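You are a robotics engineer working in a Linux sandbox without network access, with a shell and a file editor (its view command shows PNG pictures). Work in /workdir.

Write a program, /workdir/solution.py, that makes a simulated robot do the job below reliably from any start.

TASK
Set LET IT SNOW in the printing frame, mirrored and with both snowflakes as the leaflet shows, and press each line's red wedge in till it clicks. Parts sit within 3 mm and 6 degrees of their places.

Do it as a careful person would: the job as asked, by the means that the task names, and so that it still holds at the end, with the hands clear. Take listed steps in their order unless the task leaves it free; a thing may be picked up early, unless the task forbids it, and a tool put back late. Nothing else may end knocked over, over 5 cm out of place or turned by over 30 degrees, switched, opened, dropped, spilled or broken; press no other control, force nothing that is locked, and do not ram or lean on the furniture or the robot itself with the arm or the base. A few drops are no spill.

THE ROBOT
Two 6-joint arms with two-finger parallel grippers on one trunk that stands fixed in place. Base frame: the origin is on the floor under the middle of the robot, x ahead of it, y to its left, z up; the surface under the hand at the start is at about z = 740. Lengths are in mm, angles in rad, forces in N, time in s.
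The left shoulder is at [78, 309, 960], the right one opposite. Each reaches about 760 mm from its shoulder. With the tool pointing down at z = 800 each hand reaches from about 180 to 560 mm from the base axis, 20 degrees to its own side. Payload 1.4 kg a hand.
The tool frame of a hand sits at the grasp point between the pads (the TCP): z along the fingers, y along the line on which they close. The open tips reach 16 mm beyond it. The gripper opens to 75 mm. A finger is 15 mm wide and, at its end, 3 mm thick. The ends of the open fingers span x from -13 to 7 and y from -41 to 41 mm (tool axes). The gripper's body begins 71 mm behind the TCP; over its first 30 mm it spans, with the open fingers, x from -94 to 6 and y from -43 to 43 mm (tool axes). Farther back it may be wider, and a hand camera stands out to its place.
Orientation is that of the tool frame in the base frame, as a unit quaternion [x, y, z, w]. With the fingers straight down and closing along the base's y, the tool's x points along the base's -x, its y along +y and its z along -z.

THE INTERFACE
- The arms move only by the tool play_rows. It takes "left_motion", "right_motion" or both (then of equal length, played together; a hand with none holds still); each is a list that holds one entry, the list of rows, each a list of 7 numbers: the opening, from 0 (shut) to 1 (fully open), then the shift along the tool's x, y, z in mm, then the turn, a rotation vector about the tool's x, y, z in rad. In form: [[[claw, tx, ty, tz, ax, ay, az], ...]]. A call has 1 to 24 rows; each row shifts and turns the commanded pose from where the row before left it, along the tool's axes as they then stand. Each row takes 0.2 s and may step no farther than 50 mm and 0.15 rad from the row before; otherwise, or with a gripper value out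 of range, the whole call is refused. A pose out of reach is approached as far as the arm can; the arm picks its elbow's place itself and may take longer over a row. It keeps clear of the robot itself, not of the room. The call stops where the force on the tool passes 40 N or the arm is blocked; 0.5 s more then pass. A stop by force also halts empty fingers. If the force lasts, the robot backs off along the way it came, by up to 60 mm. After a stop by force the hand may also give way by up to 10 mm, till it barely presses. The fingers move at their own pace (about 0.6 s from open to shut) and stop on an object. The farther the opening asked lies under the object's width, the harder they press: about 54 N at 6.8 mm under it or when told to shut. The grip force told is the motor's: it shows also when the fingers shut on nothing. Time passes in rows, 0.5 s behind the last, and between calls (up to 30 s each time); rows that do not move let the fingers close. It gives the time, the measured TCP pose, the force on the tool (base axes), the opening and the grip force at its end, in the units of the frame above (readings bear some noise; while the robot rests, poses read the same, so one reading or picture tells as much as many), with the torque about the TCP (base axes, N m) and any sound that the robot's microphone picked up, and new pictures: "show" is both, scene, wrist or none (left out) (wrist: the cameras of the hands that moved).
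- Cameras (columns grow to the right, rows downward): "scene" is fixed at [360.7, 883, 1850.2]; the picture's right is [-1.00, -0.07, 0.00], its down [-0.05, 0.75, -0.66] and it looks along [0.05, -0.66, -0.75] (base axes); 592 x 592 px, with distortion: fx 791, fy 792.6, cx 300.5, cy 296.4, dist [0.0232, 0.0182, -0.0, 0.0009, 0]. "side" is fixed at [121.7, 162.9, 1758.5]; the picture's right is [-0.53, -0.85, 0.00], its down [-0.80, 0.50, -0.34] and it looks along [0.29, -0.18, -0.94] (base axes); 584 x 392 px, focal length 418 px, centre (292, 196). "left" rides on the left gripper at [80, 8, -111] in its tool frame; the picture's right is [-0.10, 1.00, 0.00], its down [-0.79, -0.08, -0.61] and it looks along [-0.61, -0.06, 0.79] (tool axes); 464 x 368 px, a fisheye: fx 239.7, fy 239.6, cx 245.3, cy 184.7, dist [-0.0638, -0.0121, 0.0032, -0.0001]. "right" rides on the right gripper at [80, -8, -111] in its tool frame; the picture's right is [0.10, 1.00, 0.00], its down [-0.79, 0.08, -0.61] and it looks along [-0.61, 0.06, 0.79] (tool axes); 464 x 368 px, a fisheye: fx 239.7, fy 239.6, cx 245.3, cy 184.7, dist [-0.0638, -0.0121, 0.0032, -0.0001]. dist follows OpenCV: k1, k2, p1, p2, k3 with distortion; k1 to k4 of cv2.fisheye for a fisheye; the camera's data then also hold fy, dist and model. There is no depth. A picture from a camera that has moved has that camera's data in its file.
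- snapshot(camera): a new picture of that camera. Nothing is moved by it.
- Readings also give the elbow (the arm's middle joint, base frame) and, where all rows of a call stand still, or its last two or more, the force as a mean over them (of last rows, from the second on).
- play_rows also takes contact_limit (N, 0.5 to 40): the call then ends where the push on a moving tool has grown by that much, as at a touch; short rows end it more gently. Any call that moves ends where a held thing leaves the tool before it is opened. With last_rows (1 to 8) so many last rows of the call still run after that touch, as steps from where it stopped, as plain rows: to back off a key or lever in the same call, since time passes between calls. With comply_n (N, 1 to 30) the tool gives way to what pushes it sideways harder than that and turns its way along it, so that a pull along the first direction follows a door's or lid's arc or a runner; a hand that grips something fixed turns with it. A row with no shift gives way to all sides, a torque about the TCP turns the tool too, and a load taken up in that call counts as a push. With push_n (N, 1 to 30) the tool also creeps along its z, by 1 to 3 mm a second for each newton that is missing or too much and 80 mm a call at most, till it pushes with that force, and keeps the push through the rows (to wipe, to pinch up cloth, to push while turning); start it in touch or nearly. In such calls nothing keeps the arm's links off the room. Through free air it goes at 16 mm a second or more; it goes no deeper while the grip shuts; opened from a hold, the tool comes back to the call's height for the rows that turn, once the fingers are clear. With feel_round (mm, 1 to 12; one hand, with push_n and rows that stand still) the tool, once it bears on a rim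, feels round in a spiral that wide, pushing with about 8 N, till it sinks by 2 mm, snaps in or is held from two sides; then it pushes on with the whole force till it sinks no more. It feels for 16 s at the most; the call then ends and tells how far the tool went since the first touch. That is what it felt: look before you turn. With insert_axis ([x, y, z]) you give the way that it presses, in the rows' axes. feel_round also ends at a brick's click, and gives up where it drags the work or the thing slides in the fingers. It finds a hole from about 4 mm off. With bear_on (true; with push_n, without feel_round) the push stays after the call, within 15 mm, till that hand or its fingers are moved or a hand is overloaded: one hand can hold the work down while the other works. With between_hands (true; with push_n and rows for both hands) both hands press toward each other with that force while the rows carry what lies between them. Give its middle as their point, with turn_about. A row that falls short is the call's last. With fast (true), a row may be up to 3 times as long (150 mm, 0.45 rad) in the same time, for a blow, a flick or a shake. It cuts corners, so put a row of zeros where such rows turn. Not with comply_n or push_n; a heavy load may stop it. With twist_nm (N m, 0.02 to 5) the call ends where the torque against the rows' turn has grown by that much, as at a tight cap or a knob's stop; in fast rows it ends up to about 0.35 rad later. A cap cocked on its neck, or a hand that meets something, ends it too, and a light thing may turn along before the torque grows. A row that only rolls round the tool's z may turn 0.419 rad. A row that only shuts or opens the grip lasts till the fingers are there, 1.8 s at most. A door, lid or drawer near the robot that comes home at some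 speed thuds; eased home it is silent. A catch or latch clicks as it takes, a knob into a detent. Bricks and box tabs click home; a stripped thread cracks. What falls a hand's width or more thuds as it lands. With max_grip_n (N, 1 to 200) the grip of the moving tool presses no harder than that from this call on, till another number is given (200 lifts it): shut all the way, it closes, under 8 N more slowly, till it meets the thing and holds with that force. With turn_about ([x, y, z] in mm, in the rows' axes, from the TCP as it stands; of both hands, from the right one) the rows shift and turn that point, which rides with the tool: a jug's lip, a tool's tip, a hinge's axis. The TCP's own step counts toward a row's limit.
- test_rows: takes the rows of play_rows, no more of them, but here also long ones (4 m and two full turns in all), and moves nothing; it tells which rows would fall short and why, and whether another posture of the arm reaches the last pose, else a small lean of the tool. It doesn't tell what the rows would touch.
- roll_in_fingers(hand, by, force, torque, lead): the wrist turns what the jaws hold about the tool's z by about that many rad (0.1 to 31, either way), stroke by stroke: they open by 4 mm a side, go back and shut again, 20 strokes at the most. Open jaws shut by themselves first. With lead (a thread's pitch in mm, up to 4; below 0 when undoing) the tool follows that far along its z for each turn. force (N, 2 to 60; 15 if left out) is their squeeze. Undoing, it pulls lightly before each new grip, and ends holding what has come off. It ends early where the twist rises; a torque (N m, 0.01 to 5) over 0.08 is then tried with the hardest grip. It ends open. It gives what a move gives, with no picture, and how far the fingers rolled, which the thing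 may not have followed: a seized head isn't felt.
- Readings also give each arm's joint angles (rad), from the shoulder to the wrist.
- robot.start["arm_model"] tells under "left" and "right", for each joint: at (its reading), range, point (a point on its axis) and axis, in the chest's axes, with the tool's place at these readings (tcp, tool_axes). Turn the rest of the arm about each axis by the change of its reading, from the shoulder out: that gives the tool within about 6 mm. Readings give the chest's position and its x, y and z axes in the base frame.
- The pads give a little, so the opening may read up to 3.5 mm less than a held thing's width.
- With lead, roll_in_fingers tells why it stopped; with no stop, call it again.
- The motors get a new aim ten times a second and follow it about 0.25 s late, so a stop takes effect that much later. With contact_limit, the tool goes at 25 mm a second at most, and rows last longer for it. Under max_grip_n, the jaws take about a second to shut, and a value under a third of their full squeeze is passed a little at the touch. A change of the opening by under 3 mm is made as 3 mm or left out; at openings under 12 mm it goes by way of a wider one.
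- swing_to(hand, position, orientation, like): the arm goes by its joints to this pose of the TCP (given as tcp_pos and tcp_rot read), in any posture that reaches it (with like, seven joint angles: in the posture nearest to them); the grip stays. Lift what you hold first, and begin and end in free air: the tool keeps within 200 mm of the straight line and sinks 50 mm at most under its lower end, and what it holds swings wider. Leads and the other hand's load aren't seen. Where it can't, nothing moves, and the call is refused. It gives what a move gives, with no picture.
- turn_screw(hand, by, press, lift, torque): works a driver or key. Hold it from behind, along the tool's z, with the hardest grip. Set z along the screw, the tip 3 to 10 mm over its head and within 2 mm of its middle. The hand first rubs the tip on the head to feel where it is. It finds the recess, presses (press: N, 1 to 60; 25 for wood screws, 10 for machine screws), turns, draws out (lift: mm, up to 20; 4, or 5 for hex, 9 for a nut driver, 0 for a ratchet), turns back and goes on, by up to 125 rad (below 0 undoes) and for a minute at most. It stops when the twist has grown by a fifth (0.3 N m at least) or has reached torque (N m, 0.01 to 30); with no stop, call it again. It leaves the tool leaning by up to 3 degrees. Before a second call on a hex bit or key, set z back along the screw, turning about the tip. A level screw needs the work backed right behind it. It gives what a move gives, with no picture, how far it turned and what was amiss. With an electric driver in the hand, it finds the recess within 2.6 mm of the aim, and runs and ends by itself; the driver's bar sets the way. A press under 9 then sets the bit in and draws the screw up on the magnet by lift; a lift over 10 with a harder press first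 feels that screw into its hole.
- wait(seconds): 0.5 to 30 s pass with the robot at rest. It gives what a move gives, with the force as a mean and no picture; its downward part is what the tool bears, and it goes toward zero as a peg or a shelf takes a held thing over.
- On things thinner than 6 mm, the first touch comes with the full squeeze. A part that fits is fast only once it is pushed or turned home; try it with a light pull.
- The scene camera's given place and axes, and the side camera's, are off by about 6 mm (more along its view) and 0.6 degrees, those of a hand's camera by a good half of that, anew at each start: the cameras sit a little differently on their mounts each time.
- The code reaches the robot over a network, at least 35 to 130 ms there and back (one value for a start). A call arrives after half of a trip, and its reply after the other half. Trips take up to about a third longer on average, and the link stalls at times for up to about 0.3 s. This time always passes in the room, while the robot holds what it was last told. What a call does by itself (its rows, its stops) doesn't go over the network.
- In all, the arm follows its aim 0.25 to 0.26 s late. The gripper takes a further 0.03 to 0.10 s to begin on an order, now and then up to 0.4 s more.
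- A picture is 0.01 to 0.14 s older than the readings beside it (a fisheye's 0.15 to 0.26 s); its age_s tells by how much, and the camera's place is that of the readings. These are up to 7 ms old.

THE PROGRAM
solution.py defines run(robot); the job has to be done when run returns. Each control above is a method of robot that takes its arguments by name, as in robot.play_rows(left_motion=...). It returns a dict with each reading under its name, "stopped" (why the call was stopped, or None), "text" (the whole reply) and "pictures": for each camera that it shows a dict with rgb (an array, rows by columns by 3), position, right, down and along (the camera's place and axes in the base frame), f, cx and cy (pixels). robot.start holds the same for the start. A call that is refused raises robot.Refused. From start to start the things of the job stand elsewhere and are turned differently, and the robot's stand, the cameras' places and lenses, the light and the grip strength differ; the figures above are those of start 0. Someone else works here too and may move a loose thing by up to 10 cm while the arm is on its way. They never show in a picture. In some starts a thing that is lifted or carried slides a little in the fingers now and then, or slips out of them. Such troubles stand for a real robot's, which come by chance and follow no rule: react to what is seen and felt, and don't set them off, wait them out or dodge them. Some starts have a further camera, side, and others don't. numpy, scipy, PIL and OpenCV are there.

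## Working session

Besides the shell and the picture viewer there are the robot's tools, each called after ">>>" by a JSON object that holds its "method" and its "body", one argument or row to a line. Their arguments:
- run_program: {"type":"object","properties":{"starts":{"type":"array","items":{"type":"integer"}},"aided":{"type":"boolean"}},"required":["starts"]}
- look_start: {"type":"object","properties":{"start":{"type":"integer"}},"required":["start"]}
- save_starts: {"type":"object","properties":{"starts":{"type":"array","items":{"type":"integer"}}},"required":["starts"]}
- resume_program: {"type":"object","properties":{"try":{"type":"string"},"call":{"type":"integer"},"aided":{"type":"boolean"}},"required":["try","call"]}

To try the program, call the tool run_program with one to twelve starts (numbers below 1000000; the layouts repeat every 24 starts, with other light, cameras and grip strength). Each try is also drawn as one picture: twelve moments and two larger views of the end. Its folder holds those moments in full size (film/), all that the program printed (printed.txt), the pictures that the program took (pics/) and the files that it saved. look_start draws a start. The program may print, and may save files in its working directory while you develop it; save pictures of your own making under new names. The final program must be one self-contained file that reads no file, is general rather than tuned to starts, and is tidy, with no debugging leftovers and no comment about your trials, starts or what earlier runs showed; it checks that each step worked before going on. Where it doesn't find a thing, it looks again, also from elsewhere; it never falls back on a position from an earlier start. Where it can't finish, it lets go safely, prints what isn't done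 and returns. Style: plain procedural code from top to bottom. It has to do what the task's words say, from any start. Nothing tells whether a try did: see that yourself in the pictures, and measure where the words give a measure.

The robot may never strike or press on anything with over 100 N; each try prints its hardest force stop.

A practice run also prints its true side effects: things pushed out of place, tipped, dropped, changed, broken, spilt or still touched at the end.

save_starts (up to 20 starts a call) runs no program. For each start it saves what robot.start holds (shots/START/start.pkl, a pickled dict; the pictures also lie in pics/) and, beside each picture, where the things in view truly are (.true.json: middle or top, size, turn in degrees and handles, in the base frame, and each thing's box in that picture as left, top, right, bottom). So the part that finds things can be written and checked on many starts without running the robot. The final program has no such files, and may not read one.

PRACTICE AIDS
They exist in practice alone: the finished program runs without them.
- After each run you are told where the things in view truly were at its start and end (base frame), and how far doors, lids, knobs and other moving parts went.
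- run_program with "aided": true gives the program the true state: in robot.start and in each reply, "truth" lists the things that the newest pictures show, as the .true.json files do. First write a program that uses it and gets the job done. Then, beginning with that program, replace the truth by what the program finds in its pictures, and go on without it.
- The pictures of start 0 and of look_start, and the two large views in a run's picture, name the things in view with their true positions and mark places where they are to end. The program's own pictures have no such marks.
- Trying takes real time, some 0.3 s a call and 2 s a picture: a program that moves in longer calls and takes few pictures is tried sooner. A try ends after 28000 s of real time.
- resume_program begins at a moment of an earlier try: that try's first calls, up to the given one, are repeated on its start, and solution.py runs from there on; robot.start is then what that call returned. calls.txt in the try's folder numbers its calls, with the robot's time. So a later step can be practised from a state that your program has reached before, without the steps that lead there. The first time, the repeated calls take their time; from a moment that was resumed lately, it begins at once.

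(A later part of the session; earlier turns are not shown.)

View /tmp/ends.png

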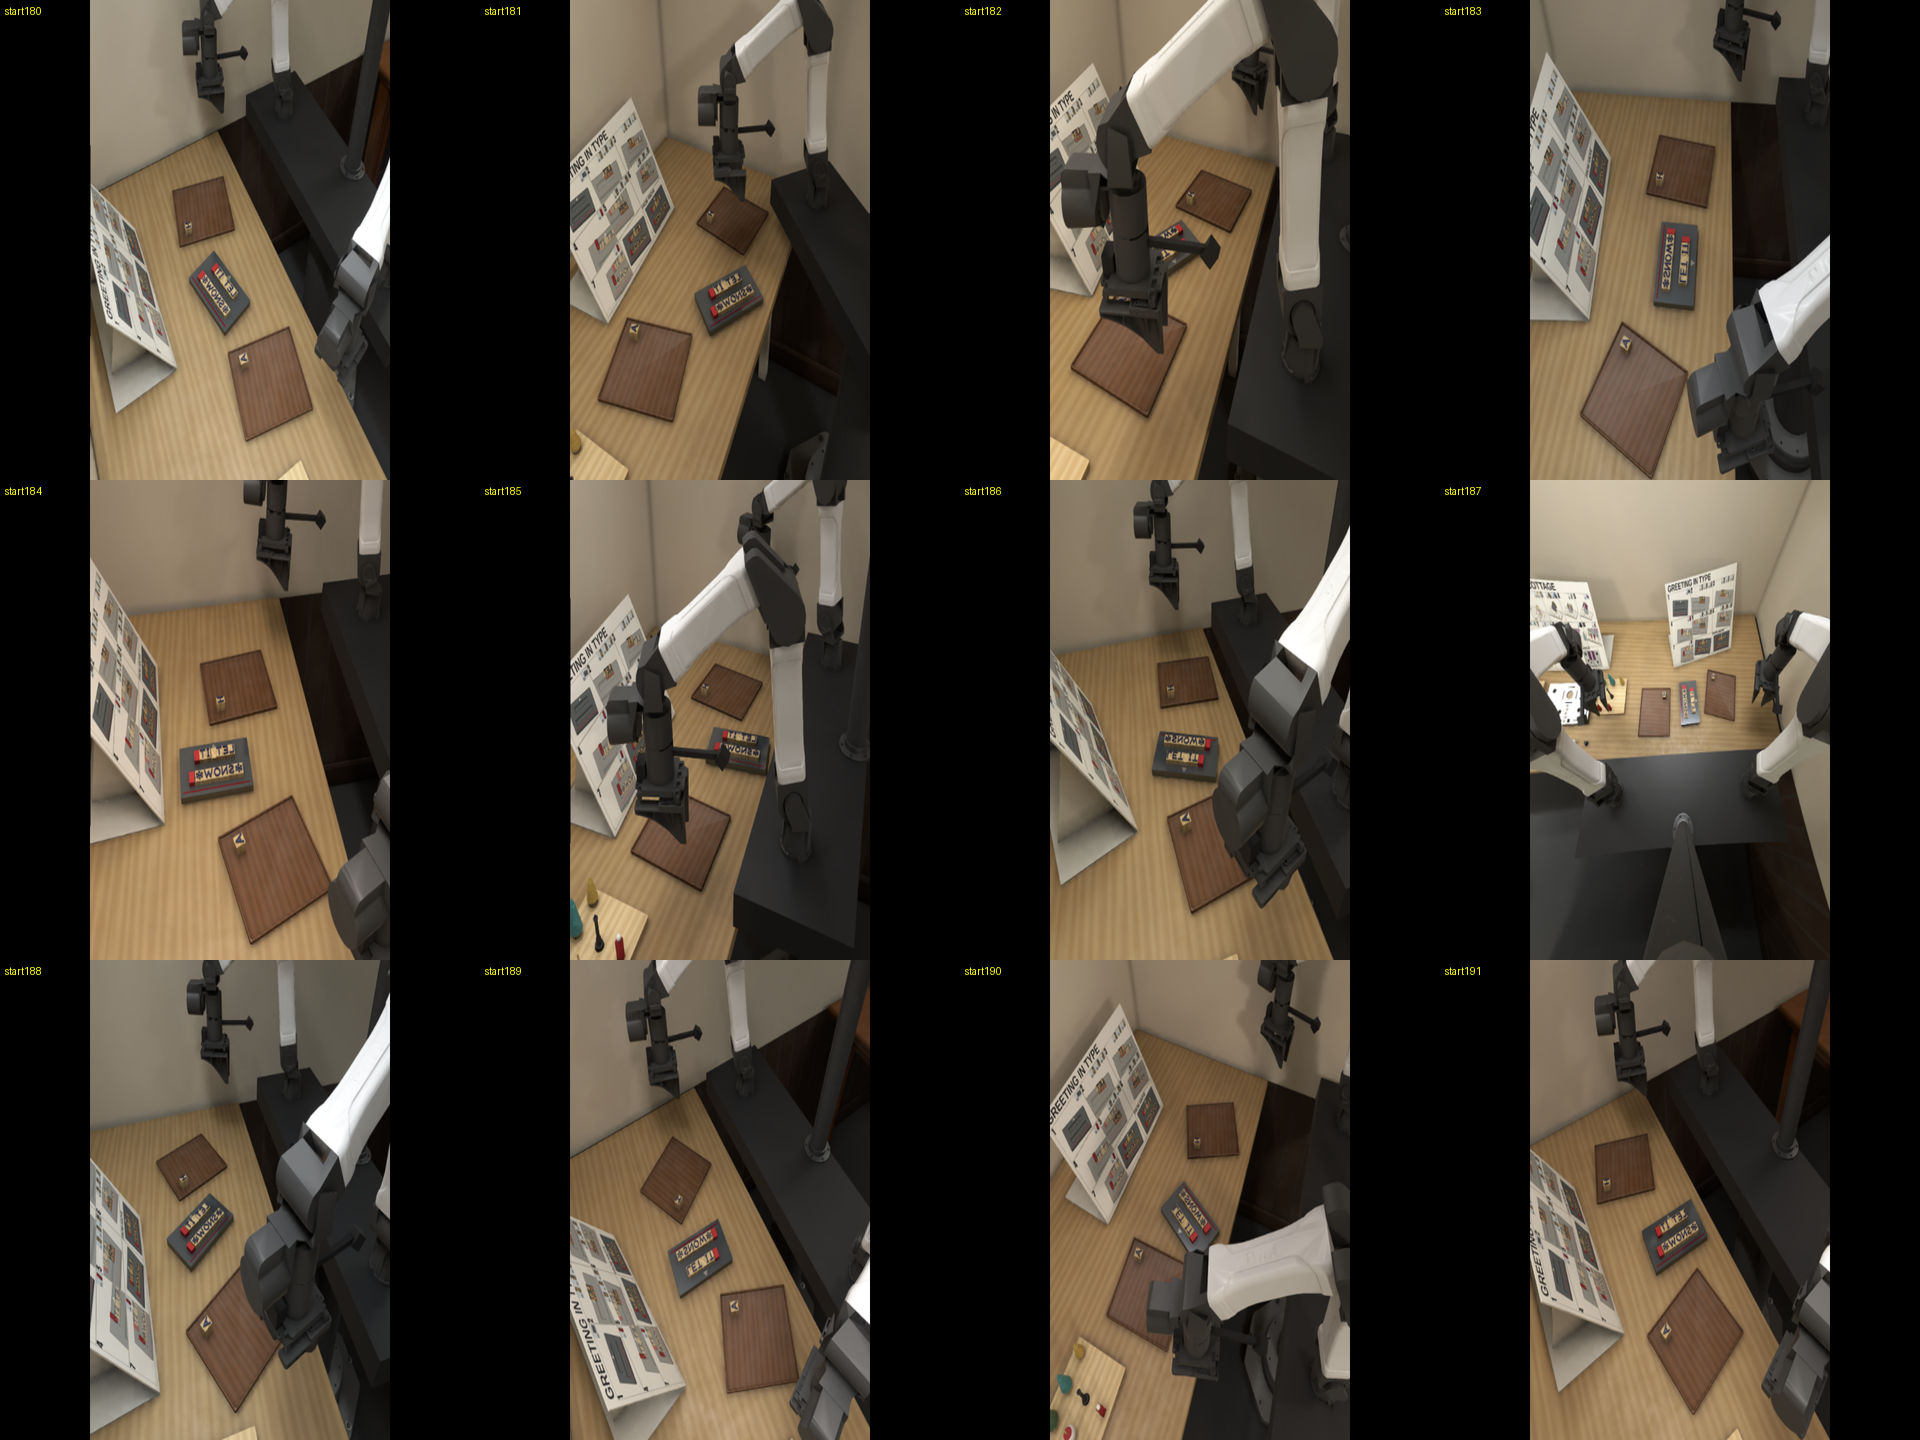

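>>> {"method": "run_program", "body": {
  "starts": [192,193,194,195,196,197,198,199,200,201,202,203]
}}

```text
start 192: the program ran to its end; ended at 835 s after 488 calls; force stops 0; side effects: none; picture: runs/033_start192/film.png
truly, at the start (base frame, mm): printing frame middle [549.0, 32.0, 748.0], turned 3.0 degrees; letter l block middle [446.0, -175.0, 756.0], turned -76.0 degrees; letter e block middle [527.0, 266.0, 756.0], turned 91.0 degrees; letter t block middle [417.0, -301.0, 756.0], turned -73.0 degrees; blank space block middle [466.0, 207.0, 754.0], turned -85.0 degrees; letter i block middle [587.0, 326.0, 756.0], turned 6.0 degrees; letter t block middle [401.0, -247.0, 756.0], turned -71.0 degrees; snowflake block middle [530.0, 210.0, 756.0], turned -88.0 degrees; letter s block middle [523.0, -211.0, 756.0], turned 104.0 degrees; letter n block middle [523.0, 322.0, 756.0], turned -90.0 degrees; letter o block middle [385.0, -194.0, 756.0], turned -75.0 degrees; letter w block middle [590.0, 270.0, 756.0], turned 4.0 degrees; snowflake block middle [462.0, -229.0, 756.0], turned -71.0 degrees; locking wedge middle [539.0, -264.0, 754.0], turned -73.0 degrees; locking wedge middle [463.0, 263.0, 754.0], turned -87.0 degrees; shallow type tray middle [462.0, -229.0, 744.0], turned -73.0 degrees
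truly, at the end (base frame, mm): printing frame middle [549.0, 32.0, 748.0], turned 3.0 degrees; letter l block middle [595.0, 58.0, 758.0], turned 3.0 degrees; letter e block middle [579.0, 57.0, 758.0], turned 3.0 degrees; letter t block middle [517.0, 54.0, 758.0], turned 3.0 degrees; blank space block middle [545.0, 56.0, 756.0], turned 3.0 degrees; letter i block middle [533.0, 55.0, 758.0], turned 3.0 degrees; letter t block middle [561.0, 56.0, 758.0], turned 3.0 degrees; snowflake block middle [611.0, 11.0, 758.0], turned 3.0 degrees; letter s block middle [591.0, 10.0, 758.0], turned -177.0 degrees; letter n block middle [572.0, 9.0, 758.0], turned 3.0 degrees; letter o block middle [553.0, 8.0, 758.0], turned -177.0 degrees; letter w block middle [530.0, 7.0, 758.0], turned 3.0 degrees; snowflake block middle [506.0, 5.0, 758.0], turned 3.0 degrees; locking wedge middle [486.0, 5.0, 756.0], turned 3.0 degrees; locking wedge middle [500.0, 53.0, 756.0], turned 3.0 degrees; shallow type tray middle [462.0, -229.0, 744.0], turned -73.0 degrees

start 193: the program ran to its end; ended at 946 s after 550 calls; force stops 0; side effects: none; picture: runs/033_start193/film.png
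truly, at the start (base frame, mm): printing frame middle [485.0, -47.0, 748.0], turned -4.0 degrees; letter l block middle [586.0, -268.0, 756.0], turned -108.0 degrees; letter e block middle [570.0, 145.0, 756.0], turned 92.0 degrees; letter t block middle [495.0, -360.0, 756.0], turned -105.0 degrees; blank space block middle [509.0, 85.0, 754.0], turned -84.0 degrees; letter i block middle [631.0, 205.0, 756.0], turned 6.0 degrees; letter t block middle [509.0, -306.0, 756.0], turned -103.0 degrees; snowflake block middle [573.0, 89.0, 756.0], turned -88.0 degrees; letter s block middle [633.0, -339.0, 756.0], turned 72.0 degrees; letter n block middle [567.0, 201.0, 756.0], turned -89.0 degrees; letter o block middle [524.0, -252.0, 756.0], turned -106.0 degrees; letter w block middle [634.0, 149.0, 756.0], turned 4.0 degrees; snowflake block middle [571.0, -322.0, 756.0], turned -103.0 degrees; locking wedge middle [618.0, -393.0, 754.0], turned -105.0 degrees; locking wedge middle [506.0, 141.0, 754.0], turned -87.0 degrees; snowman hat middle [455.0, 555.0, 746.0], turned -90.0 degrees
truly, at the end (base frame, mm): printing frame middle [485.0, -47.0, 748.0], turned -4.0 degrees; letter l block middle [533.0, -25.0, 758.0], turned -4.0 degrees; letter e block middle [517.0, -24.0, 758.0], turned -4.0 degrees; letter t block middle [499.0, -24.0, 758.0], turned -4.0 degrees; blank space block middle [484.0, -23.0, 756.0], turned -4.0 degrees; letter i block middle [471.0, -22.0, 758.0], turned -4.0 degrees; letter t block middle [456.0, -20.0, 758.0], turned -4.0 degrees; snowflake block middle [438.0, -67.0, 758.0], turned 176.0 degrees; letter s block middle [524.0, -73.0, 758.0], turned -4.0 degrees; letter n block middle [505.0, -72.0, 758.0], turned -4.0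 degrees; letter o block middle [486.0, -71.0, 758.0], turned 176.0 degrees; letter w block middle [463.0, -69.0, 758.0], turned -4.0 degrees; snowflake block middle [543.0, -74.0, 758.0], turned 176.0 degrees; locking wedge middle [419.0, -66.0, 756.0], turned 176.0 degrees; locking wedge middle [438.0, -20.0, 756.0], turned -3.0 degrees; shallow type tray middle [571.0, -322.0, 744.0], turned -105.0 degrees

start 194: the program ran to its end; ended at 784 s after 462 calls; force stops 0; side effects: none; picture: runs/033_start194/film.png
truly, at the start (base frame, mm): printing frame middle [356.0, 23.0, 748.0], turned 143.0 degrees; letter l block middle [454.0, -167.0, 756.0], turned -98.0 degrees; letter e block middle [420.0, 280.0, 756.0], turned 75.0 degrees; letter t block middle [380.0, -273.0, 756.0], turned -95.0 degrees; blank space block middle [345.0, 240.0, 754.0], turned -101.0 degrees; letter i block middle [496.0, 319.0, 756.0], turned -11.0 degrees; letter t block middle [385.0, -217.0, 756.0], turned -93.0 degrees; snowflake block middle [407.0, 225.0, 756.0], turned -105.0 degrees; letter s block middle [513.0, -229.0, 756.0], turned 82.0 degrees; letter n block middle [433.0, 334.0, 756.0], turned -106.0 degrees; letter o block middle [391.0, -161.0, 756.0], turned -97.0 degrees; letter w block middle [483.0, 265.0, 756.0], turned -13.0 degrees; snowflake block middle [449.0, -223.0, 756.0], turned -93.0 degrees; locking wedge middle [507.0, -285.0, 754.0], turned -96.0 degrees; locking wedge middle [358.0, 295.0, 754.0], turned -104.0 degrees; shallow type tray middle [449.0, -223.0, 744.0], turned -96.0 degrees
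truly, at the end (base frame, mm): printing frame middle [356.0, 23.0, 748.0], turned 143.0 degrees; letter l block middle [304.0, 31.0, 758.0], turned 143.0 degrees; letter e block middle [318.0, 22.0, 758.0], turned 143.0 degrees; letter t block middle [366.0, -15.0, 758.0], turned 144.0 degrees; blank space block middle [344.0, 2.0, 756.0], turned 143.0 degrees; letter i block middle [354.0, -5.0, 758.0], turned -37.0 degrees; letter t block middle [331.0, 11.0, 758.0], turned 143.0 degrees; snowflake block middle [406.0, 16.0, 758.0], turned 144.0 degrees; letter s block middle [338.0, 66.0, 758.0], turned -37.0 degrees; letter n block middle [353.0, 55.0, 758.0], turned 144.0 degrees; letter o block middle [368.0, 44.0, 758.0], turned 144.0 degrees; letter w block middle [387.0, 30.0, 758.0], turned 144.0 degrees; snowflake block middle [322.0, 78.0, 758.0], turned 143.0 degrees; locking wedge middle [381.0, -25.0, 756.0], turned 143.0 degrees; locking wedge middle [422.0, 4.0, 756.0], turned 144.0 degrees; shallow type tray middle [420.0, 280.0, 744.0], turned -104.0 degrees

start 195: the program ran to its end; ended at 794 s after 441 calls; force stops 0; side effects: none; picture: runs/033_start195/film.png
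truly, at the start (base frame, mm): printing frame middle [436.0, -10.0, 748.0], turned -17.0 degrees; letter l block middle [423.0, -246.0, 756.0], turned -94.0 degrees; letter e block middle [374.0, 217.0, 756.0], turned 83.0 degrees; letter t block middle [357.0, -357.0, 756.0], turned -91.0 degrees; blank space block middle [304.0, 168.0, 754.0], turned -93.0 degrees; letter i block middle [443.0, 267.0, 756.0], turned -3.0 degrees; letter t block middle [358.0, -301.0, 756.0], turned -89.0 degrees; snowflake block middle [368.0, 161.0, 756.0], turned -97.0 degrees; letter s block middle [486.0, -304.0, 756.0], turned 86.0 degrees; letter n block middle [379.0, 273.0, 756.0], turned -98.0 degrees; letter o block middle [359.0, -245.0, 756.0], turned -92.0 degrees; letter w block middle [437.0, 211.0, 756.0], turned -5.0 degrees; snowflake block middle [422.0, -302.0, 756.0], turned -88.0 degrees; locking wedge middle [485.0, -360.0, 754.0], turned -91.0 degrees; locking wedge middle [310.0, 223.0, 754.0], turned -96.0 degrees; gate post middle [385.0, 485.0, 772.0], turned -90.0 degrees
truly, at the end (base frame, mm): printing frame middle [436.0, -10.0, 748.0], turned -17.0 degrees; letter l block middle [488.0, 0.0, 758.0], turned -17.0 degrees; letter e block middle [472.0, 4.0, 758.0], turned -17.0 degrees; letter t block middle [414.0, 22.0, 758.0], turned -17.0 degrees; blank space block middle [441.0, 14.0, 756.0], turned -17.0 degrees; letter i block middle [429.0, 17.0, 758.0], turned -17.0 degrees; letter t block middle [456.0, 9.0, 758.0], turned -17.0 degrees; snowflake block middle [387.0, -20.0, 758.0], turned -17.0 degrees; letter s block middle [468.0, -45.0, 758.0], turned 163.0 degrees; letter n block middle [450.0, -40.0, 758.0], turned 163.0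 degrees; letter o block middle [432.0, -34.0, 758.0], turned 163.0 degrees; letter w block middle [410.0, -27.0, 758.0], turned -17.0 degrees; snowflake block middle [487.0, -50.0, 758.0], turned 163.0 degrees; locking wedge middle [397.0, 27.0, 756.0], turned -17.0 degrees; locking wedge middle [368.0, -15.0, 756.0], turned -17.0 degrees; shallow type tray middle [422.0, -302.0, 744.0], turned -91.0 degrees

start 196: the program ran to its end; ended at 989 s after 552 calls; force stops 0; side effects: none; picture: runs/033_start196/film.png
truly, at the start (base frame, mm): printing frame middle [498.0, -335.0, 748.0], turned 33.0 degrees; letter l block middle [328.0, -457.0, 756.0], turned -126.0 degrees; letter e block middle [698.0, -142.0, 756.0], turned 30.0 degrees; letter t block middle [213.0, -516.0, 756.0], turned -123.0 degrees; blank space block middle [616.0, -117.0, 754.0], turned -146.0 degrees; letter i block middle [779.0, -167.0, 756.0], turned -55.0 degrees; letter t block middle [244.0, -469.0, 756.0], turned -121.0 degrees; snowflake block middle [650.0, -172.0, 756.0], turned -150.0 degrees; letter s block middle [351.0, -539.0, 756.0], turned 54.0 degrees; letter n block middle [745.0, -113.0, 756.0], turned -151.0 degrees; letter o block middle [274.0, -422.0, 756.0], turned -124.0 degrees; letter w block middle [731.0, -197.0, 756.0], turned -58.0 degrees; snowflake block middle [297.0, -504.0, 756.0], turned -121.0 degrees; locking wedge middle [320.0, -586.0, 754.0], turned -123.0 degrees; locking wedge middle [664.0, -88.0, 754.0], turned -148.0 degrees; shallow type tray middle [297.0, -504.0, 744.0], turned -123.0 degrees
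truly, at the end (base frame, mm): printing frame middle [498.0, -335.0, 748.0], turned 33.0 degrees; letter l block middle [525.0, -289.0, 758.0], turned 33.0 degrees; letter e block middle [511.0, -298.0, 758.0], turned 33.0 degrees; letter t block middle [460.0, -331.0, 758.0], turned 32.0 degrees; blank space block middle [483.0, -316.0, 756.0], turned -147.0 degrees; letter i block middle [473.0, -323.0, 758.0], turned -147.0 degrees; letter t block middle [496.0, -308.0, 758.0], turned 33.0 degrees; snowflake block middle [562.0, -322.0, 758.0], turned -147.0 degrees; letter s block middle [545.0, -333.0, 758.0], turned 33.0 degrees; letter n block middle [530.0, -343.0, 758.0], turned -147.0 degrees; letter o block middle [514.0, -354.0, 758.0], turned -147.0 degrees; letter w block middle [494.0, -366.0, 758.0], turned 33.0 degrees; snowflake block middle [474.0, -379.0, 758.0], turned -148.0 degrees; locking wedge middle [445.0, -341.0, 756.0], turned 33.0 degrees; locking wedge middle [457.0, -390.0, 756.0], turned -147.0 degrees; letter h block middle [381.0, -492.0, 756.0], turned -123.0 degrees

start 197: the program ran to its end; ended at 969 s after 533 calls; force stops 0; side effects: none; picture: runs/033_start197/film.png
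truly, at the start (base frame, mm): printing frame middle [488.0, 20.0, 748.0], turned 78.0 degrees; letter l block middle [434.0, -153.0, 756.0], turned -91.0 degrees; letter e block middle [487.0, 294.0, 756.0], turned 82.0 degrees; letter t block middle [373.0, -267.0, 756.0], turned -88.0 degrees; blank space block middle [418.0, 246.0, 754.0], turned -94.0 degrees; letter i block middle [557.0, 343.0, 756.0], turned -3.0 degrees; letter t block middle [371.0, -211.0, 756.0], turned -86.0 degrees; snowflake block middle [481.0, 239.0, 756.0], turned -98.0 degrees; letter s block middle [499.0, -206.0, 756.0], turned 89.0 degrees; letter n block middle [493.0, 350.0, 756.0], turned -99.0 degrees; letter o block middle [370.0, -155.0, 756.0], turned -89.0 degrees; letter w block middle [551.0, 287.0, 756.0], turned -5.0 degrees; snowflake block middle [435.0, -209.0, 756.0], turned -86.0 degrees; locking wedge middle [501.0, -262.0, 754.0], turned -88.0 degrees; locking wedge middle [424.0, 301.0, 754.0], turned -96.0 degrees; shallow type tray middle [435.0, -209.0, 744.0], turned -88.0 degrees
truly, at the end (base frame, mm): printing frame middle [488.0, 20.0, 748.0], turned 78.0 degrees; letter l block middle [475.0, 71.0, 758.0], turned 78.0 degrees; letter e block middle [472.0, 55.0, 758.0], turned 78.0 degrees; letter t block middle [468.0, 38.0, 758.0], turned 78.0 degrees; blank space block middle [465.0, 23.0, 756.0], turned 78.0 degrees; letter i block middle [462.0, 11.0, 758.0], turned -102.0 degrees; letter t block middle [459.0, -4.0, 758.0], turned 78.0 degrees; snowflake block middle [524.0, 74.0, 758.0], turned 78.0 degrees; letter s block middle [521.0, 55.0, 758.0], turned 78.0 degrees; letter n block middle [516.0, 37.0, 758.0], turned 78.0 degrees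; letter o block middle [513.0, 18.0, 758.0], turned -102.0 degrees; letter w block middle [508.0, -5.0, 758.0], turned 78.0 degrees; snowflake block middle [503.0, -28.0, 758.0], turned -102.0 degrees; locking wedge middle [455.0, -22.0, 756.0], turned -103.0 degrees; locking wedge middle [498.0, -48.0, 756.0], turned -102.0 degrees; gate post middle [435.0, 535.0, 772.0], turned -90.0 degrees

start 198: the program ran to its end; ended at 810 s after 458 calls; force stops 0; side effects: none; picture: runs/033_start198/film.png
truly, at the start (base frame, mm): printing frame middle [393.0, -16.0, 748.0], turned -169.0 degrees; letter l block middle [469.0, -190.0, 756.0], turned -103.0 degrees; letter e block middle [448.0, 275.0, 756.0], turned 91.0 degrees; letter t block middle [387.0, -289.0, 756.0], turned -99.0 degrees; blank space block middle [387.0, 216.0, 754.0], turned -85.0 degrees; letter i block middle [509.0, 334.0, 756.0], turned 6.0 degrees; letter t block middle [396.0, -234.0, 756.0], turned -97.0 degrees; snowflake block middle [451.0, 219.0, 756.0], turned -89.0 degrees; letter s block middle [523.0, -256.0, 756.0], turned 77.0 degrees; letter n block middle [445.0, 331.0, 756.0], turned -90.0 degrees; letter o block middle [406.0, -179.0, 756.0], turned -101.0 degrees; letter w block middle [512.0, 278.0, 756.0], turned 4.0 degrees; snowflake block middle [459.0, -245.0, 756.0], turned -97.0 degrees; locking wedge middle [513.0, -311.0, 754.0], turned -100.0 degrees; locking wedge middle [384.0, 271.0, 754.0], turned -87.0 degrees; gate post middle [435.0, 535.0, 772.0], turned -90.0 degrees
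truly, at the end (base frame, mm): printing frame middle [393.0, -16.0, 748.0], turned -169.0 degrees; letter l block middle [352.0, -49.0, 758.0], turned -169.0 degrees; letter e block middle [368.0, -45.0, 758.0], turned -169.0 degrees; letter t block middle [427.0, -34.0, 758.0], turned -169.0 degrees; blank space block middle [400.0, -39.0, 756.0], turned 11.0 degrees; letter i block middle [412.0, -37.0, 758.0], turned 11.0 degrees; letter t block middle [385.0, -43.0, 758.0], turned -169.0 degrees; snowflake block middle [432.0, 16.0, 758.0], turned 11.0 degrees; letter s block middle [349.0, 0.0, 758.0], turned 11.0 degrees; letter n block middle [367.0, 3.0, 758.0], turned -169.0 degrees; letter o block middle [386.0, 7.0, 758.0], turned -169.0 degrees; letter w block middle [409.0, 11.0, 758.0], turned -169.0 degrees; snowflake block middle [330.0, -4.0, 758.0], turned -169.0 degrees; locking wedge middle [445.0, -31.0, 756.0], turned -169.0 degrees; locking wedge middle [452.0, 19.0, 756.0], turned -169.0 degrees; gate post middle [435.0, 535.0, 772.0], turned -90.0 degrees

start 199: the program ran to its end; ended at 814 s after 464 calls; force stops 0; side effects: none; picture: runs/033_start199/film.png
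truly, at the start (base frame, mm): printing frame middle [430.0, 50.0, 748.0], turned -176.0 degrees; letter l block middle [439.0, -101.0, 756.0], turned -109.0 degrees; letter e block middle [443.0, 328.0, 756.0], turned 120.0 degrees; letter t block middle [346.0, -190.0, 756.0], turned -106.0 degrees; blank space block middle [418.0, 247.0, 754.0], turned -56.0 degrees; letter i block middle [469.0, 409.0, 756.0], turned 34.0 degrees; letter t block middle [362.0, -137.0, 756.0], turned -104.0 degrees; snowflake block middle [472.0, 280.0, 756.0], turned -60.0 degrees; letter s block middle [485.0, -173.0, 756.0], turned 71.0 degrees; letter n block middle [414.0, 375.0, 756.0], turned -61.0 degrees; letter o block middle [378.0, -83.0, 756.0], turned -108.0 degrees; letter w block middle [498.0, 361.0, 756.0], turned 32.0 degrees; snowflake block middle [423.0, -155.0, 756.0], turned -104.0 degrees; locking wedge middle [469.0, -227.0, 754.0], turned -106.0 degrees; locking wedge middle [389.0, 294.0, 754.0], turned -59.0 degrees; shallow type tray middle [423.0, -155.0, 744.0], turned -106.0 degrees
truly, at the end (base frame, mm): printing frame middle [430.0, 50.0, 748.0], turned -176.0 degrees; letter l block middle [385.0, 22.0, 758.0], turned -176.0 degrees; letter e block middle [402.0, 24.0, 758.0], turned -176.0 degrees; letter t block middle [462.0, 28.0, 758.0], turned -176.0 degrees; blank space block middle [434.0, 26.0, 756.0], turned 4.0 degrees; letter i block middle [447.0, 27.0, 758.0], turned 4.0 degrees; letter t block middle [419.0, 25.0, 758.0], turned -176.0 degrees; snowflake block middle [368.0, 69.0, 758.0], turned 4.0 degrees; letter s block middle [388.0, 70.0, 758.0], turned 4.0 degrees; letter n block middle [406.0, 72.0, 758.0],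 turned 4.0 degrees; letter o block middle [426.0, 73.0, 758.0], turned 4.0 degrees; letter w block middle [448.0, 75.0, 758.0], turned -176.0 degrees; snowflake block middle [472.0, 77.0, 758.0], turned -176.0 degrees; locking wedge middle [492.0, 79.0, 756.0], turned -175.0 degrees; locking wedge middle [480.0, 29.0, 756.0], turned 5.0 degrees; shallow type tray middle [443.0, 328.0, 744.0], turned -59.0 degrees

start 200: the program ran to its end; ended at 984 s after 559 calls; force stops 0; side effects: none; picture: runs/033_start200/film.png
truly, at the start (base frame, mm): printing frame middle [553.0, -20.0, 748.0], turned -12.0 degrees; letter l block middle [588.0, -245.0, 756.0], turned -104.0 degrees; letter e block middle [535.0, 228.0, 756.0], turned 109.0 degrees; letter t block middle [503.0, -342.0, 756.0], turned -101.0 degrees; blank space block middle [495.0, 153.0, 754.0], turned -67.0 degrees; letter i block middle [576.0, 302.0, 756.0], turned 24.0 degrees; letter t block middle [514.0, -287.0, 756.0], turned -99.0 degrees; snowflake block middle [555.0, 175.0, 756.0], turned -71.0 degrees; letter s block middle [639.0, -312.0, 756.0], turned 76.0 degrees; letter n block middle [516.0, 280.0, 756.0], turned -72.0 degrees; letter o block middle [525.0, -232.0, 756.0], turned -103.0 degrees; letter w block middle [595.0, 250.0, 756.0], turned 21.0 degrees; snowflake block middle [577.0, -299.0, 756.0], turned -99.0 degrees; locking wedge middle [628.0, -367.0, 754.0], turned -101.0 degrees; locking wedge middle [476.0, 205.0, 754.0], turned -69.0 degrees; snowman hat middle [455.0, 605.0, 746.0], turned -90.0 degrees
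truly, at the end (base frame, mm): printing frame middle [553.0, -20.0, 748.0], turned -12.0 degrees; letter l block middle [605.0, -7.0, 758.0], turned -12.0 degrees; letter e block middle [588.0, -3.0, 758.0], turned -12.0 degrees; letter t block middle [529.0, 10.0, 758.0], turned -13.0 degrees; blank space block middle [556.0, 4.0, 756.0], turned -12.0 degrees; letter i block middle [544.0, 7.0, 758.0], turned -13.0 degrees; letter t block middle [571.0, 0.0, 758.0], turned -12.0 degrees; snowflake block middle [504.0, -34.0, 758.0], turned -12.0 degrees; letter s block middle [588.0, -52.0, 758.0], turned -13.0 degrees; letter n block middle [570.0, -48.0, 758.0], turned -13.0 degrees; letter o block middle [551.0, -44.0, 758.0], turned 168.0 degrees; letter w block middle [528.0, -39.0, 758.0], turned -13.0 degrees; snowflake block middle [607.0, -56.0, 758.0], turned 168.0 degrees; locking wedge middle [485.0, -29.0, 756.0], turned 167.0 degrees; locking wedge middle [512.0, 14.0, 756.0], turned -12.0 degrees; snowman hat middle [455.0, 605.0, 746.0], turned -90.0 degrees

start 201: the program ran to its end; ended at 984 s after 556 calls; force stops 0; side effects: none; picture: runs/033_start201/film.png
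truly, at the start (base frame, mm): printing frame middle [396.0, 77.0, 748.0], turned 104.0 degrees; letter l block middle [533.0, -136.0, 756.0], turned -96.0 degrees; letter e block middle [501.0, 331.0, 756.0], turned 92.0 degrees; letter t block middle [463.0, -245.0, 756.0], turned -93.0 degrees; blank space block middle [441.0, 271.0, 754.0], turned -84.0 degrees; letter i block middle [561.0, 391.0, 756.0], turned 7.0 degrees; letter t block middle [466.0, -189.0, 756.0], turned -91.0 degrees; snowflake block middle [505.0, 275.0, 756.0], turned -88.0 degrees; letter s block middle [594.0, -196.0, 756.0], turned 84.0 degrees; letter n block middle [497.0, 387.0, 756.0], turned -89.0 degrees; letter o block middle [469.0, -133.0, 756.0], turned -95.0 degrees; letter w block middle [565.0, 335.0, 756.0], turned 4.0 degrees; snowflake block middle [530.0, -192.0, 756.0], turned -91.0 degrees; locking wedge middle [590.0, -252.0, 754.0], turned -93.0 degrees; locking wedge middle [437.0, 327.0, 754.0], turned -86.0 degrees; gate post middle [485.0, 585.0, 772.0], turned -90.0 degrees
truly, at the end (base frame, mm): printing frame middle [396.0, 77.0, 748.0], turned 104.0 degrees; letter l block middle [361.0, 117.0, 758.0], turned 104.0 degrees; letter e block middle [366.0, 101.0, 758.0], turned 104.0 degrees; letter t block middle [370.0, 84.0, 758.0], turned 104.0 degrees; blank space block middle [374.0, 69.0, 756.0], turned 104.0 degrees; letter i block middle [376.0, 57.0, 758.0], turned -76.0 degrees; letter t block middle [380.0, 42.0, 758.0], turned 104.0 degrees; snowflake block middle [405.0, 142.0, 758.0], turned 104.0 degrees; letter s block middle [410.0, 123.0, 758.0], turned -76.0 degrees; letter n block middle [414.0, 105.0, 758.0], turned 104.0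 degrees; letter o block middle [419.0, 86.0, 758.0], turned -76.0 degrees; letter w block middle [424.0, 64.0, 758.0], turned 104.0 degrees; snowflake block middle [431.0, 40.0, 758.0], turned -76.0 degrees; locking wedge middle [435.0, 21.0, 756.0], turned 104.0 degrees; locking wedge middle [385.0, 25.0, 756.0], turned 104.0 degrees; shallow type tray middle [501.0, 331.0, 744.0], turned -86.0 degrees

start 202: the program ran to its end; ended at 915 s after 518 calls; force stops 0; side effects: none; picture: runs/033_start202/film.png
truly, at the start (base frame, mm): printing frame middle [520.0, 28.0, 748.0], turned 37.0 degrees; letter l block middle [486.0, -200.0, 756.0], turned -79.0 degrees; letter e block middle [523.0, 266.0, 756.0], turned 82.0 degrees; letter t block middle [450.0, -324.0, 756.0], turned -76.0 degrees; blank space block middle [454.0, 217.0, 754.0], turned -94.0 degrees; letter i block middle [593.0, 315.0, 756.0], turned -3.0 degrees; letter t block middle [437.0, -269.0, 756.0], turned -74.0 degrees; snowflake block middle [517.0, 210.0, 756.0], turned -98.0 degrees; letter s block middle [561.0, -239.0, 756.0], turned 101.0 degrees; letter n block middle [529.0, 321.0, 756.0], turned -99.0 degrees; letter o block middle [424.0, -215.0, 756.0], turned -78.0 degrees; letter w block middle [587.0, 259.0, 756.0], turned -5.0 degrees; snowflake block middle [499.0, -254.0, 756.0], turned -74.0 degrees; locking wedge middle [574.0, -294.0, 754.0], turned -76.0 degrees; locking wedge middle [460.0, 272.0, 754.0], turned -96.0 degrees; shallow type tray middle [499.0, -254.0, 744.0], turned -76.0 degrees
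truly, at the end (base frame, mm): printing frame middle [520.0, 28.0, 748.0], turned 37.0 degrees; letter l block middle [544.0, 76.0, 758.0], turned 37.0 degrees; letter e block middle [530.0, 66.0, 758.0], turned 37.0 degrees; letter t block middle [482.0, 29.0, 758.0], turned 37.0 degrees; blank space block middle [504.0, 46.0, 756.0], turned 37.0 degrees; letter i block middle [494.0, 38.0, 758.0], turned 37.0 degrees; letter t block middle [516.0, 55.0, 758.0], turned 37.0 degrees; snowflake block middle [500.0, -18.0, 758.0], turned -143.0 degrees; letter s block middle [567.0, 34.0, 758.0], turned -143.0 degrees; letter n block middle [553.0, 22.0, 758.0], turned 37.0 degrees; letter o block middle [537.0, 11.0, 758.0], turned 37.0 degrees; letter w block middle [519.0, -3.0, 758.0], turned 37.0 degrees; snowflake block middle [583.0, 45.0, 758.0], turned 37.0 degrees; locking wedge middle [483.0, -30.0, 756.0], turned 37.0 degrees; locking wedge middle [468.0, 19.0, 756.0], turned 37.0 degrees; gate post middle [485.0, 535.0, 772.0], turned -90.0 degrees

start 203: the program ran to its end; ended at 1034 s after 596 calls; force stops 0; side effects: none; picture: runs/033_start203/film.png
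truly, at the start (base frame, mm): printing frame middle [384.0, -220.0, 748.0], turned 105.0 degrees; letter l block middle [332.0, -407.0, 756.0], turned -146.0 degrees; letter e block middle [620.0, -88.0, 756.0], turned 27.0 degrees; letter t block middle [204.0, -422.0, 756.0], turned -143.0 degrees; blank space block middle [540.0, -59.0, 754.0], turned -149.0 degrees; letter i block middle [700.0, -116.0, 756.0], turned -58.0 degrees; letter t block middle [249.0, -389.0, 756.0], turned -141.0 degrees; snowflake block middle [571.0, -115.0, 756.0], turned -153.0 degrees; letter s block middle [325.0, -492.0, 756.0], turned 34.0 degrees; letter n block middle [669.0, -60.0, 756.0], turned -154.0 degrees; letter o block middle [294.0, -355.0, 756.0], turned -145.0 degrees; letter w block middle [651.0, -144.0, 756.0], turned -60.0 degrees; snowflake block middle [287.0, -440.0, 756.0], turned -141.0 degrees; locking wedge middle [280.0, -525.0, 754.0], turned -143.0 degrees; locking wedge middle [589.0, -32.0, 754.0], turned -151.0 degrees; letter h block middle [370.0, -458.0, 756.0], turned -143.0 degrees
truly, at the end (base frame, mm): printing frame middle [384.0, -220.0, 748.0], turned 105.0 degrees; letter l block middle [349.0, -180.0, 758.0], turned 105.0 degrees; letter e block middle [353.0, -196.0, 758.0], turned 104.0 degrees; letter t block middle [369.0, -255.0, 758.0], turned 104.0 degrees; blank space block middle [362.0, -228.0, 756.0], turned 104.0 degrees; letter i block middle [365.0, -240.0, 758.0], turned 104.0 degrees; letter t block middle [358.0, -213.0, 758.0], turned 104.0 degrees; snowflake block middle [418.0, -256.0, 758.0], turned 105.0 degrees; letter s block middle [397.0, -174.0, 758.0], turned -75.0 degrees; letter n block middle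 [402.0, -192.0, 758.0], turned -75.0 degrees; letter o block middle [407.0, -210.0, 758.0], turned 105.0 degrees; letter w block middle [412.0, -233.0, 758.0], turned 105.0 degrees; snowflake block middle [392.0, -155.0, 758.0], turned 105.0 degrees; locking wedge middle [373.0, -272.0, 756.0], turned 105.0 degrees; locking wedge middle [424.0, -275.0, 756.0], turned 105.0 degrees; shallow type tray middle [287.0, -440.0, 744.0], turned -143.0 degrees
```

```bash
cd /workdir && cmp solution.py final.py && echo same && wc -l solution.py && ls runs | tail -30 && echo --- && grep -c swing_to runs/033_*/calls.txt runs/032_*/calls.txt; echo ---; wc -c runs/033_*/printed.txt; echo ---; sed -n 1,60p check_end.py
```

```text
same
2021 solution.py
031_start168
031_start169
031_start170
031_start171
031_start172
032_start180
032_start181
032_start182
032_start183
032_start184
032_start185
032_start186
032_start187
032_start188
032_start189
032_start190
032_start191
033_start192
033_start193
033_start194
033_start195
033_start196
033_start197
033_start198
033_start199
033_start200
033_start201
033_start202
033_start203
replay
---
runs/033_start192/calls.txt:0
runs/033_start193/calls.txt:0
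runs/033_start194/calls.txt:0
runs/033_start195/calls.txt:0
runs/033_start196/calls.txt:0
runs/033_start197/calls.txt:0
runs/033_start198/calls.txt:0
runs/033_start199/calls.txt:0
runs/033_start200/calls.txt:0
runs/033_start201/calls.txt:0
runs/033_start202/calls.txt:0
runs/033_start203/calls.txt:0
runs/032_start180/calls.txt:0
runs/032_start181/calls.txt:0
runs/032_start182/calls.txt:0
runs/032_start183/calls.txt:0
runs/032_start184/calls.txt:1
runs/032_start185/calls.txt:0
runs/032_start186/calls.txt:0
runs/032_start187/calls.txt:0
runs/032_start188/calls.txt:0
runs/032_start189/calls.txt:0
runs/032_start190/calls.txt:0
runs/032_start191/calls.txt:0
---
0 runs/033_start192/printed.txt
0 runs/033_start193/printed.txt
0 runs/033_start194/printed.txt
0 runs/033_start195/printed.txt
0 runs/033_start196/printed.txt
0 runs/033_start197/printed.txt
0 runs/033_start198/printed.txt
0 runs/033_start199/printed.txt
0 runs/033_start200/printed.txt
0 runs/033_start201/printed.txt
0 runs/033_start202/printed.txt
0 runs/033_start203/printed.txt
0 total
---
import sys, numpy as np
from final import seat_of, LINES
names = 'LET_IT*SNOW*##'
for row in open(sys.argv[1]).read().strip().split('\n'):
    start, *items = row.split(';')
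    v = np.array([i.split() for i in items], float)
    fx, fy, _, fa = v[0]; c, s = np.cos(np.radians(fa)), np.sin(np.radians(fa))
    free = [(k, seat_of(l, p)) for l in (0, 1) for p, k in enumerate(LINES[l])]
    offs, turns, ok = [], [], True
    for k, (x, y, z, a) in zip(names, v[1:]):
        u = np.array([c * (x - fx) + s * (y - fy), -s * (x - fx) + c * (y - fy)])
        i = min((i for i in range(len(free)) if free[i][0] == k), key=lambda i: np.linalg.norm(free[i][1][:2, 3] - u))
        S = free.pop(i)[1]; period = 360 if k in 'LETW' else 180
        offs.append((round(float(np.linalg.norm(S[:2, 3] - u)), 1), k)); turns.append(abs((a - fa + period / 2) % period - period / 2))
        ok &= z == (756 if k in '_#' else 758)
    print(start, 'worst off', max(offs), 'worst turn', max(turns), 'all down', ok)
```

```bash
cd /workdir && grep -nE "open\(|pickle|\.json|imwrite|truth|np\.load|np\.save|trace|debug" solution.py; echo "--- grep done"; python3 -c "import ast;ast.parse(open('solution.py').read());print('parses')"; ls runs/033_* | head -40
```

```text
--- grep done
parses
runs/033_start192:
calls.txt
film
film.png
pics
printed.txt
solution.py

runs/033_start193:
calls.txt
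film
film.png
pics
printed.txt
solution.py

runs/033_start194:
calls.txt
film
film.png
pics
printed.txt
solution.py

runs/033_start195:
calls.txt
film
film.png
pics
printed.txt
solution.py

runs/033_start196:
calls.txt
film
film.png
pics
printed.txt
solution.py
```

```bash
cd /workdir && ls runs/033_start192/film runs/033_start192/pics | head -40; for d in runs/033_* runs/032_*; do cmp -s $d/solution.py solution.py && echo -n "same " || echo -n "DIFF "; done; echo; python3 -c "
from PIL import Image
print(Image.open('runs/033_start192/film.png').size)
import glob
for f in sorted(glob.glob('runs/033_start192/film/*')): print(f, Image.open(f).size)
"; tail -5 runs/033_start192/calls.txt | cut -c1-250; ls *.py | head -80
```

```text
runs/033_start192/film:
00_0s.png
01_20s.png
02_50s.png
03_125s.png
04_162s.png
05_204s.png
06_259s.png
07_322s.png
08_405s.png
09_560s.png
10_695s.png
11_835s.png

runs/033_start192/pics:
000_left.json
000_left.png
000_right.json
000_right.png
000_scene.json
000_scene.png
000_side.json
000_side.png
002_left.json
002_left.png
005_left.json
005_left.png
007_left.json
007_left.png
008_scene.json
008_scene.png
009_side.json
009_side.png
013_right.json
013_right.png
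015_right.json
015_right.png
017_right.json
017_right.png
018_scene.json
same same same same same same same same same same same same same same same same same same same same same same same same 
(1280, 1000)
runs/033_start192/film/00_0s.png (640, 400)
runs/033_start192/film/01_20s.png (640, 400)
runs/033_start192/film/02_50s.png (640, 400)
runs/033_start192/film/03_125s.png (640, 400)
runs/033_start192/film/04_162s.png (640, 400)
runs/033_start192/film/05_204s.png (640, 400)
runs/033_start192/film/06_259s.png (640, 400)
runs/033_start192/film/07_322s.png (640, 400)
runs/033_start192/film/08_405s.png (640, 400)
runs/033_start192/film/09_560s.png (640, 400)
runs/033_start192/film/10_695s.png (640, 400)
runs/033_start192/film/11_835s.png (640, 400)
484 825.5 s play_rows
485 826.4 s play_rows
486 828.4 s play_rows
487 833.7 s play_rows
488 834.9 s play_rows
alt.py
body.py
check_end.py
er.py
far.py
fin.py
final.py
fitj.py
held.py
held2.py
held3.py
jl.py
kin.py
lay.py
lib0.py
lint.py
mc.py
mkreplay.py
mont.py
ov.py
plot.py
prof.py
replay.py
rp.py
solution.py
summ.py
t1.py
t10.py
t11.py
t12.py
t13.py
t14.py
t15.py
t16.py
t17.py
t18.py
t19.py
t2.py
t3.py
t4.py
t5.py
t6.py
t7.py
t8.py
t9.py
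tb.py
tc.py
td.py
ti.py
ti2.py
ti3.py
ti4.py
tp.py
tr2.py
ts.py
ts2.py
ts3.py
tshelf.py
tshelf2.py
tshelf3.py
tshelf4.py
tv.py
tw.py
view.py
vis0.py
vis1.py
vis2.py
wst.py
```

View /workdir/runs/033_start192/film.png

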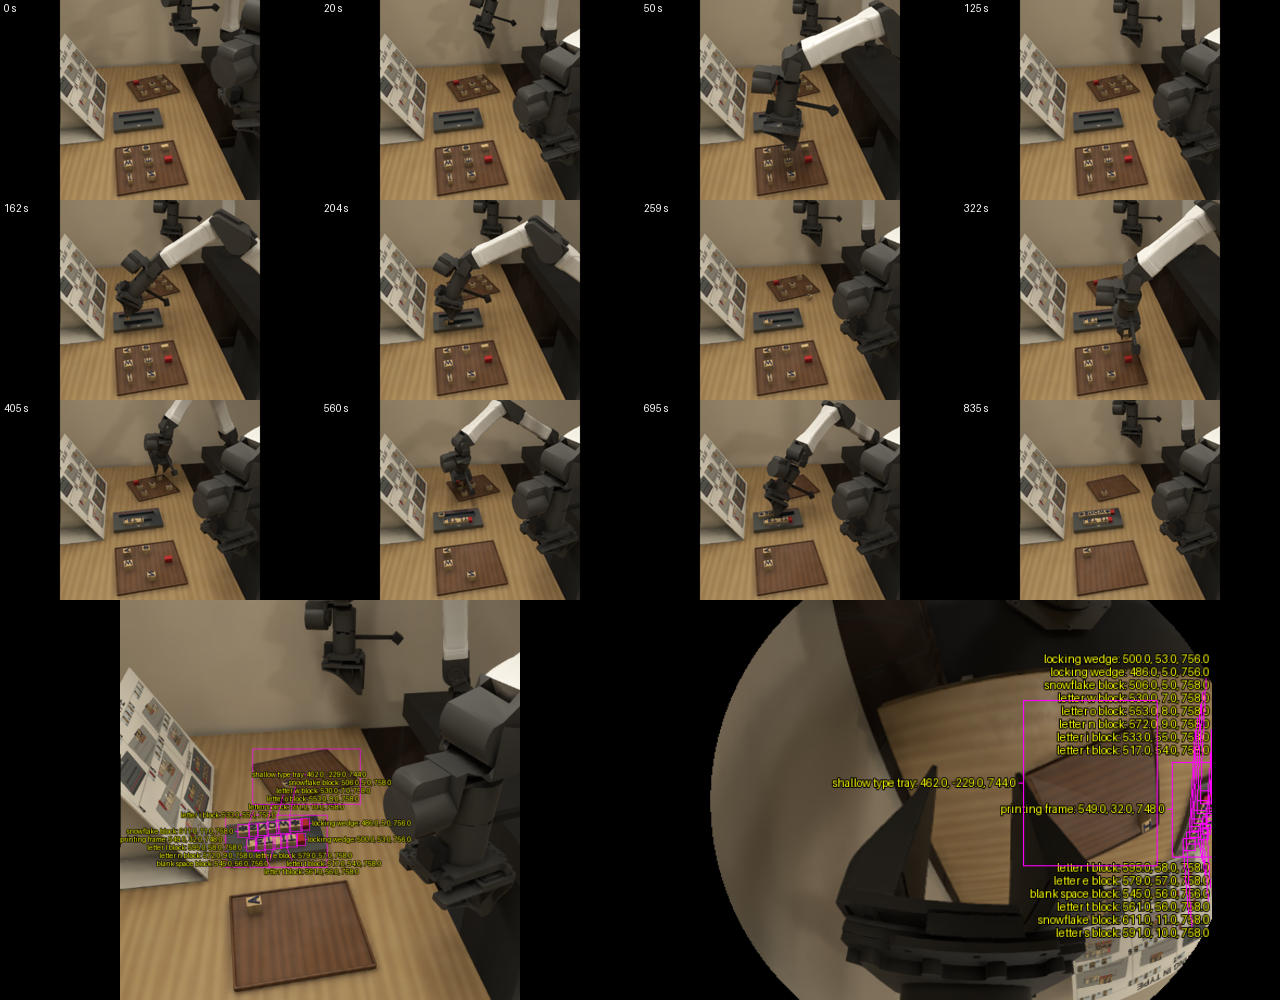

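```bash
cd /workdir && cat fin.py | head -50; for d in runs/033_*; do ls $d/pics | grep png | tail -4 | tr '\n' ' '; echo; done
```

```text
import re,glob,sys,numpy as np
rows=[]
for f in sorted(glob.glob(f'/workdir/runs/{sys.argv[1]}_start*/trace.txt')):
    L=open(f).read().split('\n')
    for i,l in enumerate(L):
        m=re.match(r'\[(\d+)\] insert (\S) over (\S+) entry (\S+) tilt (\S+) \[(.*)\]',l)
        if m and m[2]!='#':
            E=[]
            for x in L[i+1:]:
                if '=====' in x or '---' in x or 'RETRY' in x: break
                if ' edge ' in x: E.append([float(v) for v in re.findall(r'-?\d+\.\d*',x.split('edge')[1])])
            if 'RETRY' not in x and len(E)>=3: rows.append((f.split('/')[-2],m[1],m[2],float(m[3]),float(m[4]),float(m[5]),[float(v) for v in m[6].split()],np.array(E[-2]),np.array(E[-1])))
z=np.array([r[-1][2] for r in rows]); print(len(z),np.percentile(z,[5,50,75,90,95,99,100]).round(1))
x=np.array([r[-1][0] for r in rows]); print('along',np.percentile(x,[0,1,5,50,75,90,95,99,100]).round(1))
for r in sorted(rows,key=lambda r:-r[-1][2])[:int(sys.argv[2])]: print(*r[:7],r[7][:3],r[8])
515_right.png 517_right.png 519_right.png 523_right.png 
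579_right.png 581_right.png 583_right.png 586_right.png 
487_left.png 489_left.png 493_left.png 496_left.png 
467_left.png 469_left.png 471_left.png 474_left.png 
580_right.png 592_right.png 595_right.png 599_right.png 
560_right.png 562_right.png 564_right.png 567_right.png 
485_left.png 487_left.png 489_left.png 492_left.png 
491_right.png 493_right.png 495_right.png 498_right.png 
589_right.png 591_right.png 593_right.png 596_right.png 
585_left.png 587_left.png 589_left.png 592_left.png 
547_right.png 549_right.png 552_right.png 555_right.png 
622_right.png 634_right.png 637_right.png 641_right.png 
```

```bash
cd /workdir && python3 - <<'E'
import glob
from PIL import Image, ImageDraw
ds=sorted(glob.glob('runs/033_*'))
M=Image.new('RGB',(464*4,368*3))
for i,d in enumerate(ds):
    f=sorted(glob.glob(d+'/pics/*.png'))[-1]
    im=Image.open(f).convert('RGB').resize((464,368))
    ImageDraw.Draw(im).text((4,4),d[-3:],fill=(255,255,0))
    M.paste(im,(464*(i%4),368*(i//4)))
M.save('/tmp/end033.png')
E
for d in runs/033_*; do echo $d $(wc -l < $d/calls.txt) $(tail -1 $d/calls.txt); done
```

```text
runs/033_start192 488 488 834.9 s play_rows
runs/033_start193 550 550 946.2 s play_rows
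runs/033_start194 462 462 783.8 s play_rows
runs/033_start195 441 441 794.2 s play_rows
runs/033_start196 552 552 988.9 s play_rows
runs/033_start197 533 533 968.7 s play_rows
runs/033_start198 458 458 810.0 s play_rows
runs/033_start199 464 464 814.2 s play_rows
runs/033_start200 559 559 984.0 s play_rows
runs/033_start201 556 556 983.5 s play_rows
runs/033_start202 518 518 915.3 s play_rows
runs/033_start203 596 596 1034.2 s play_rows
```

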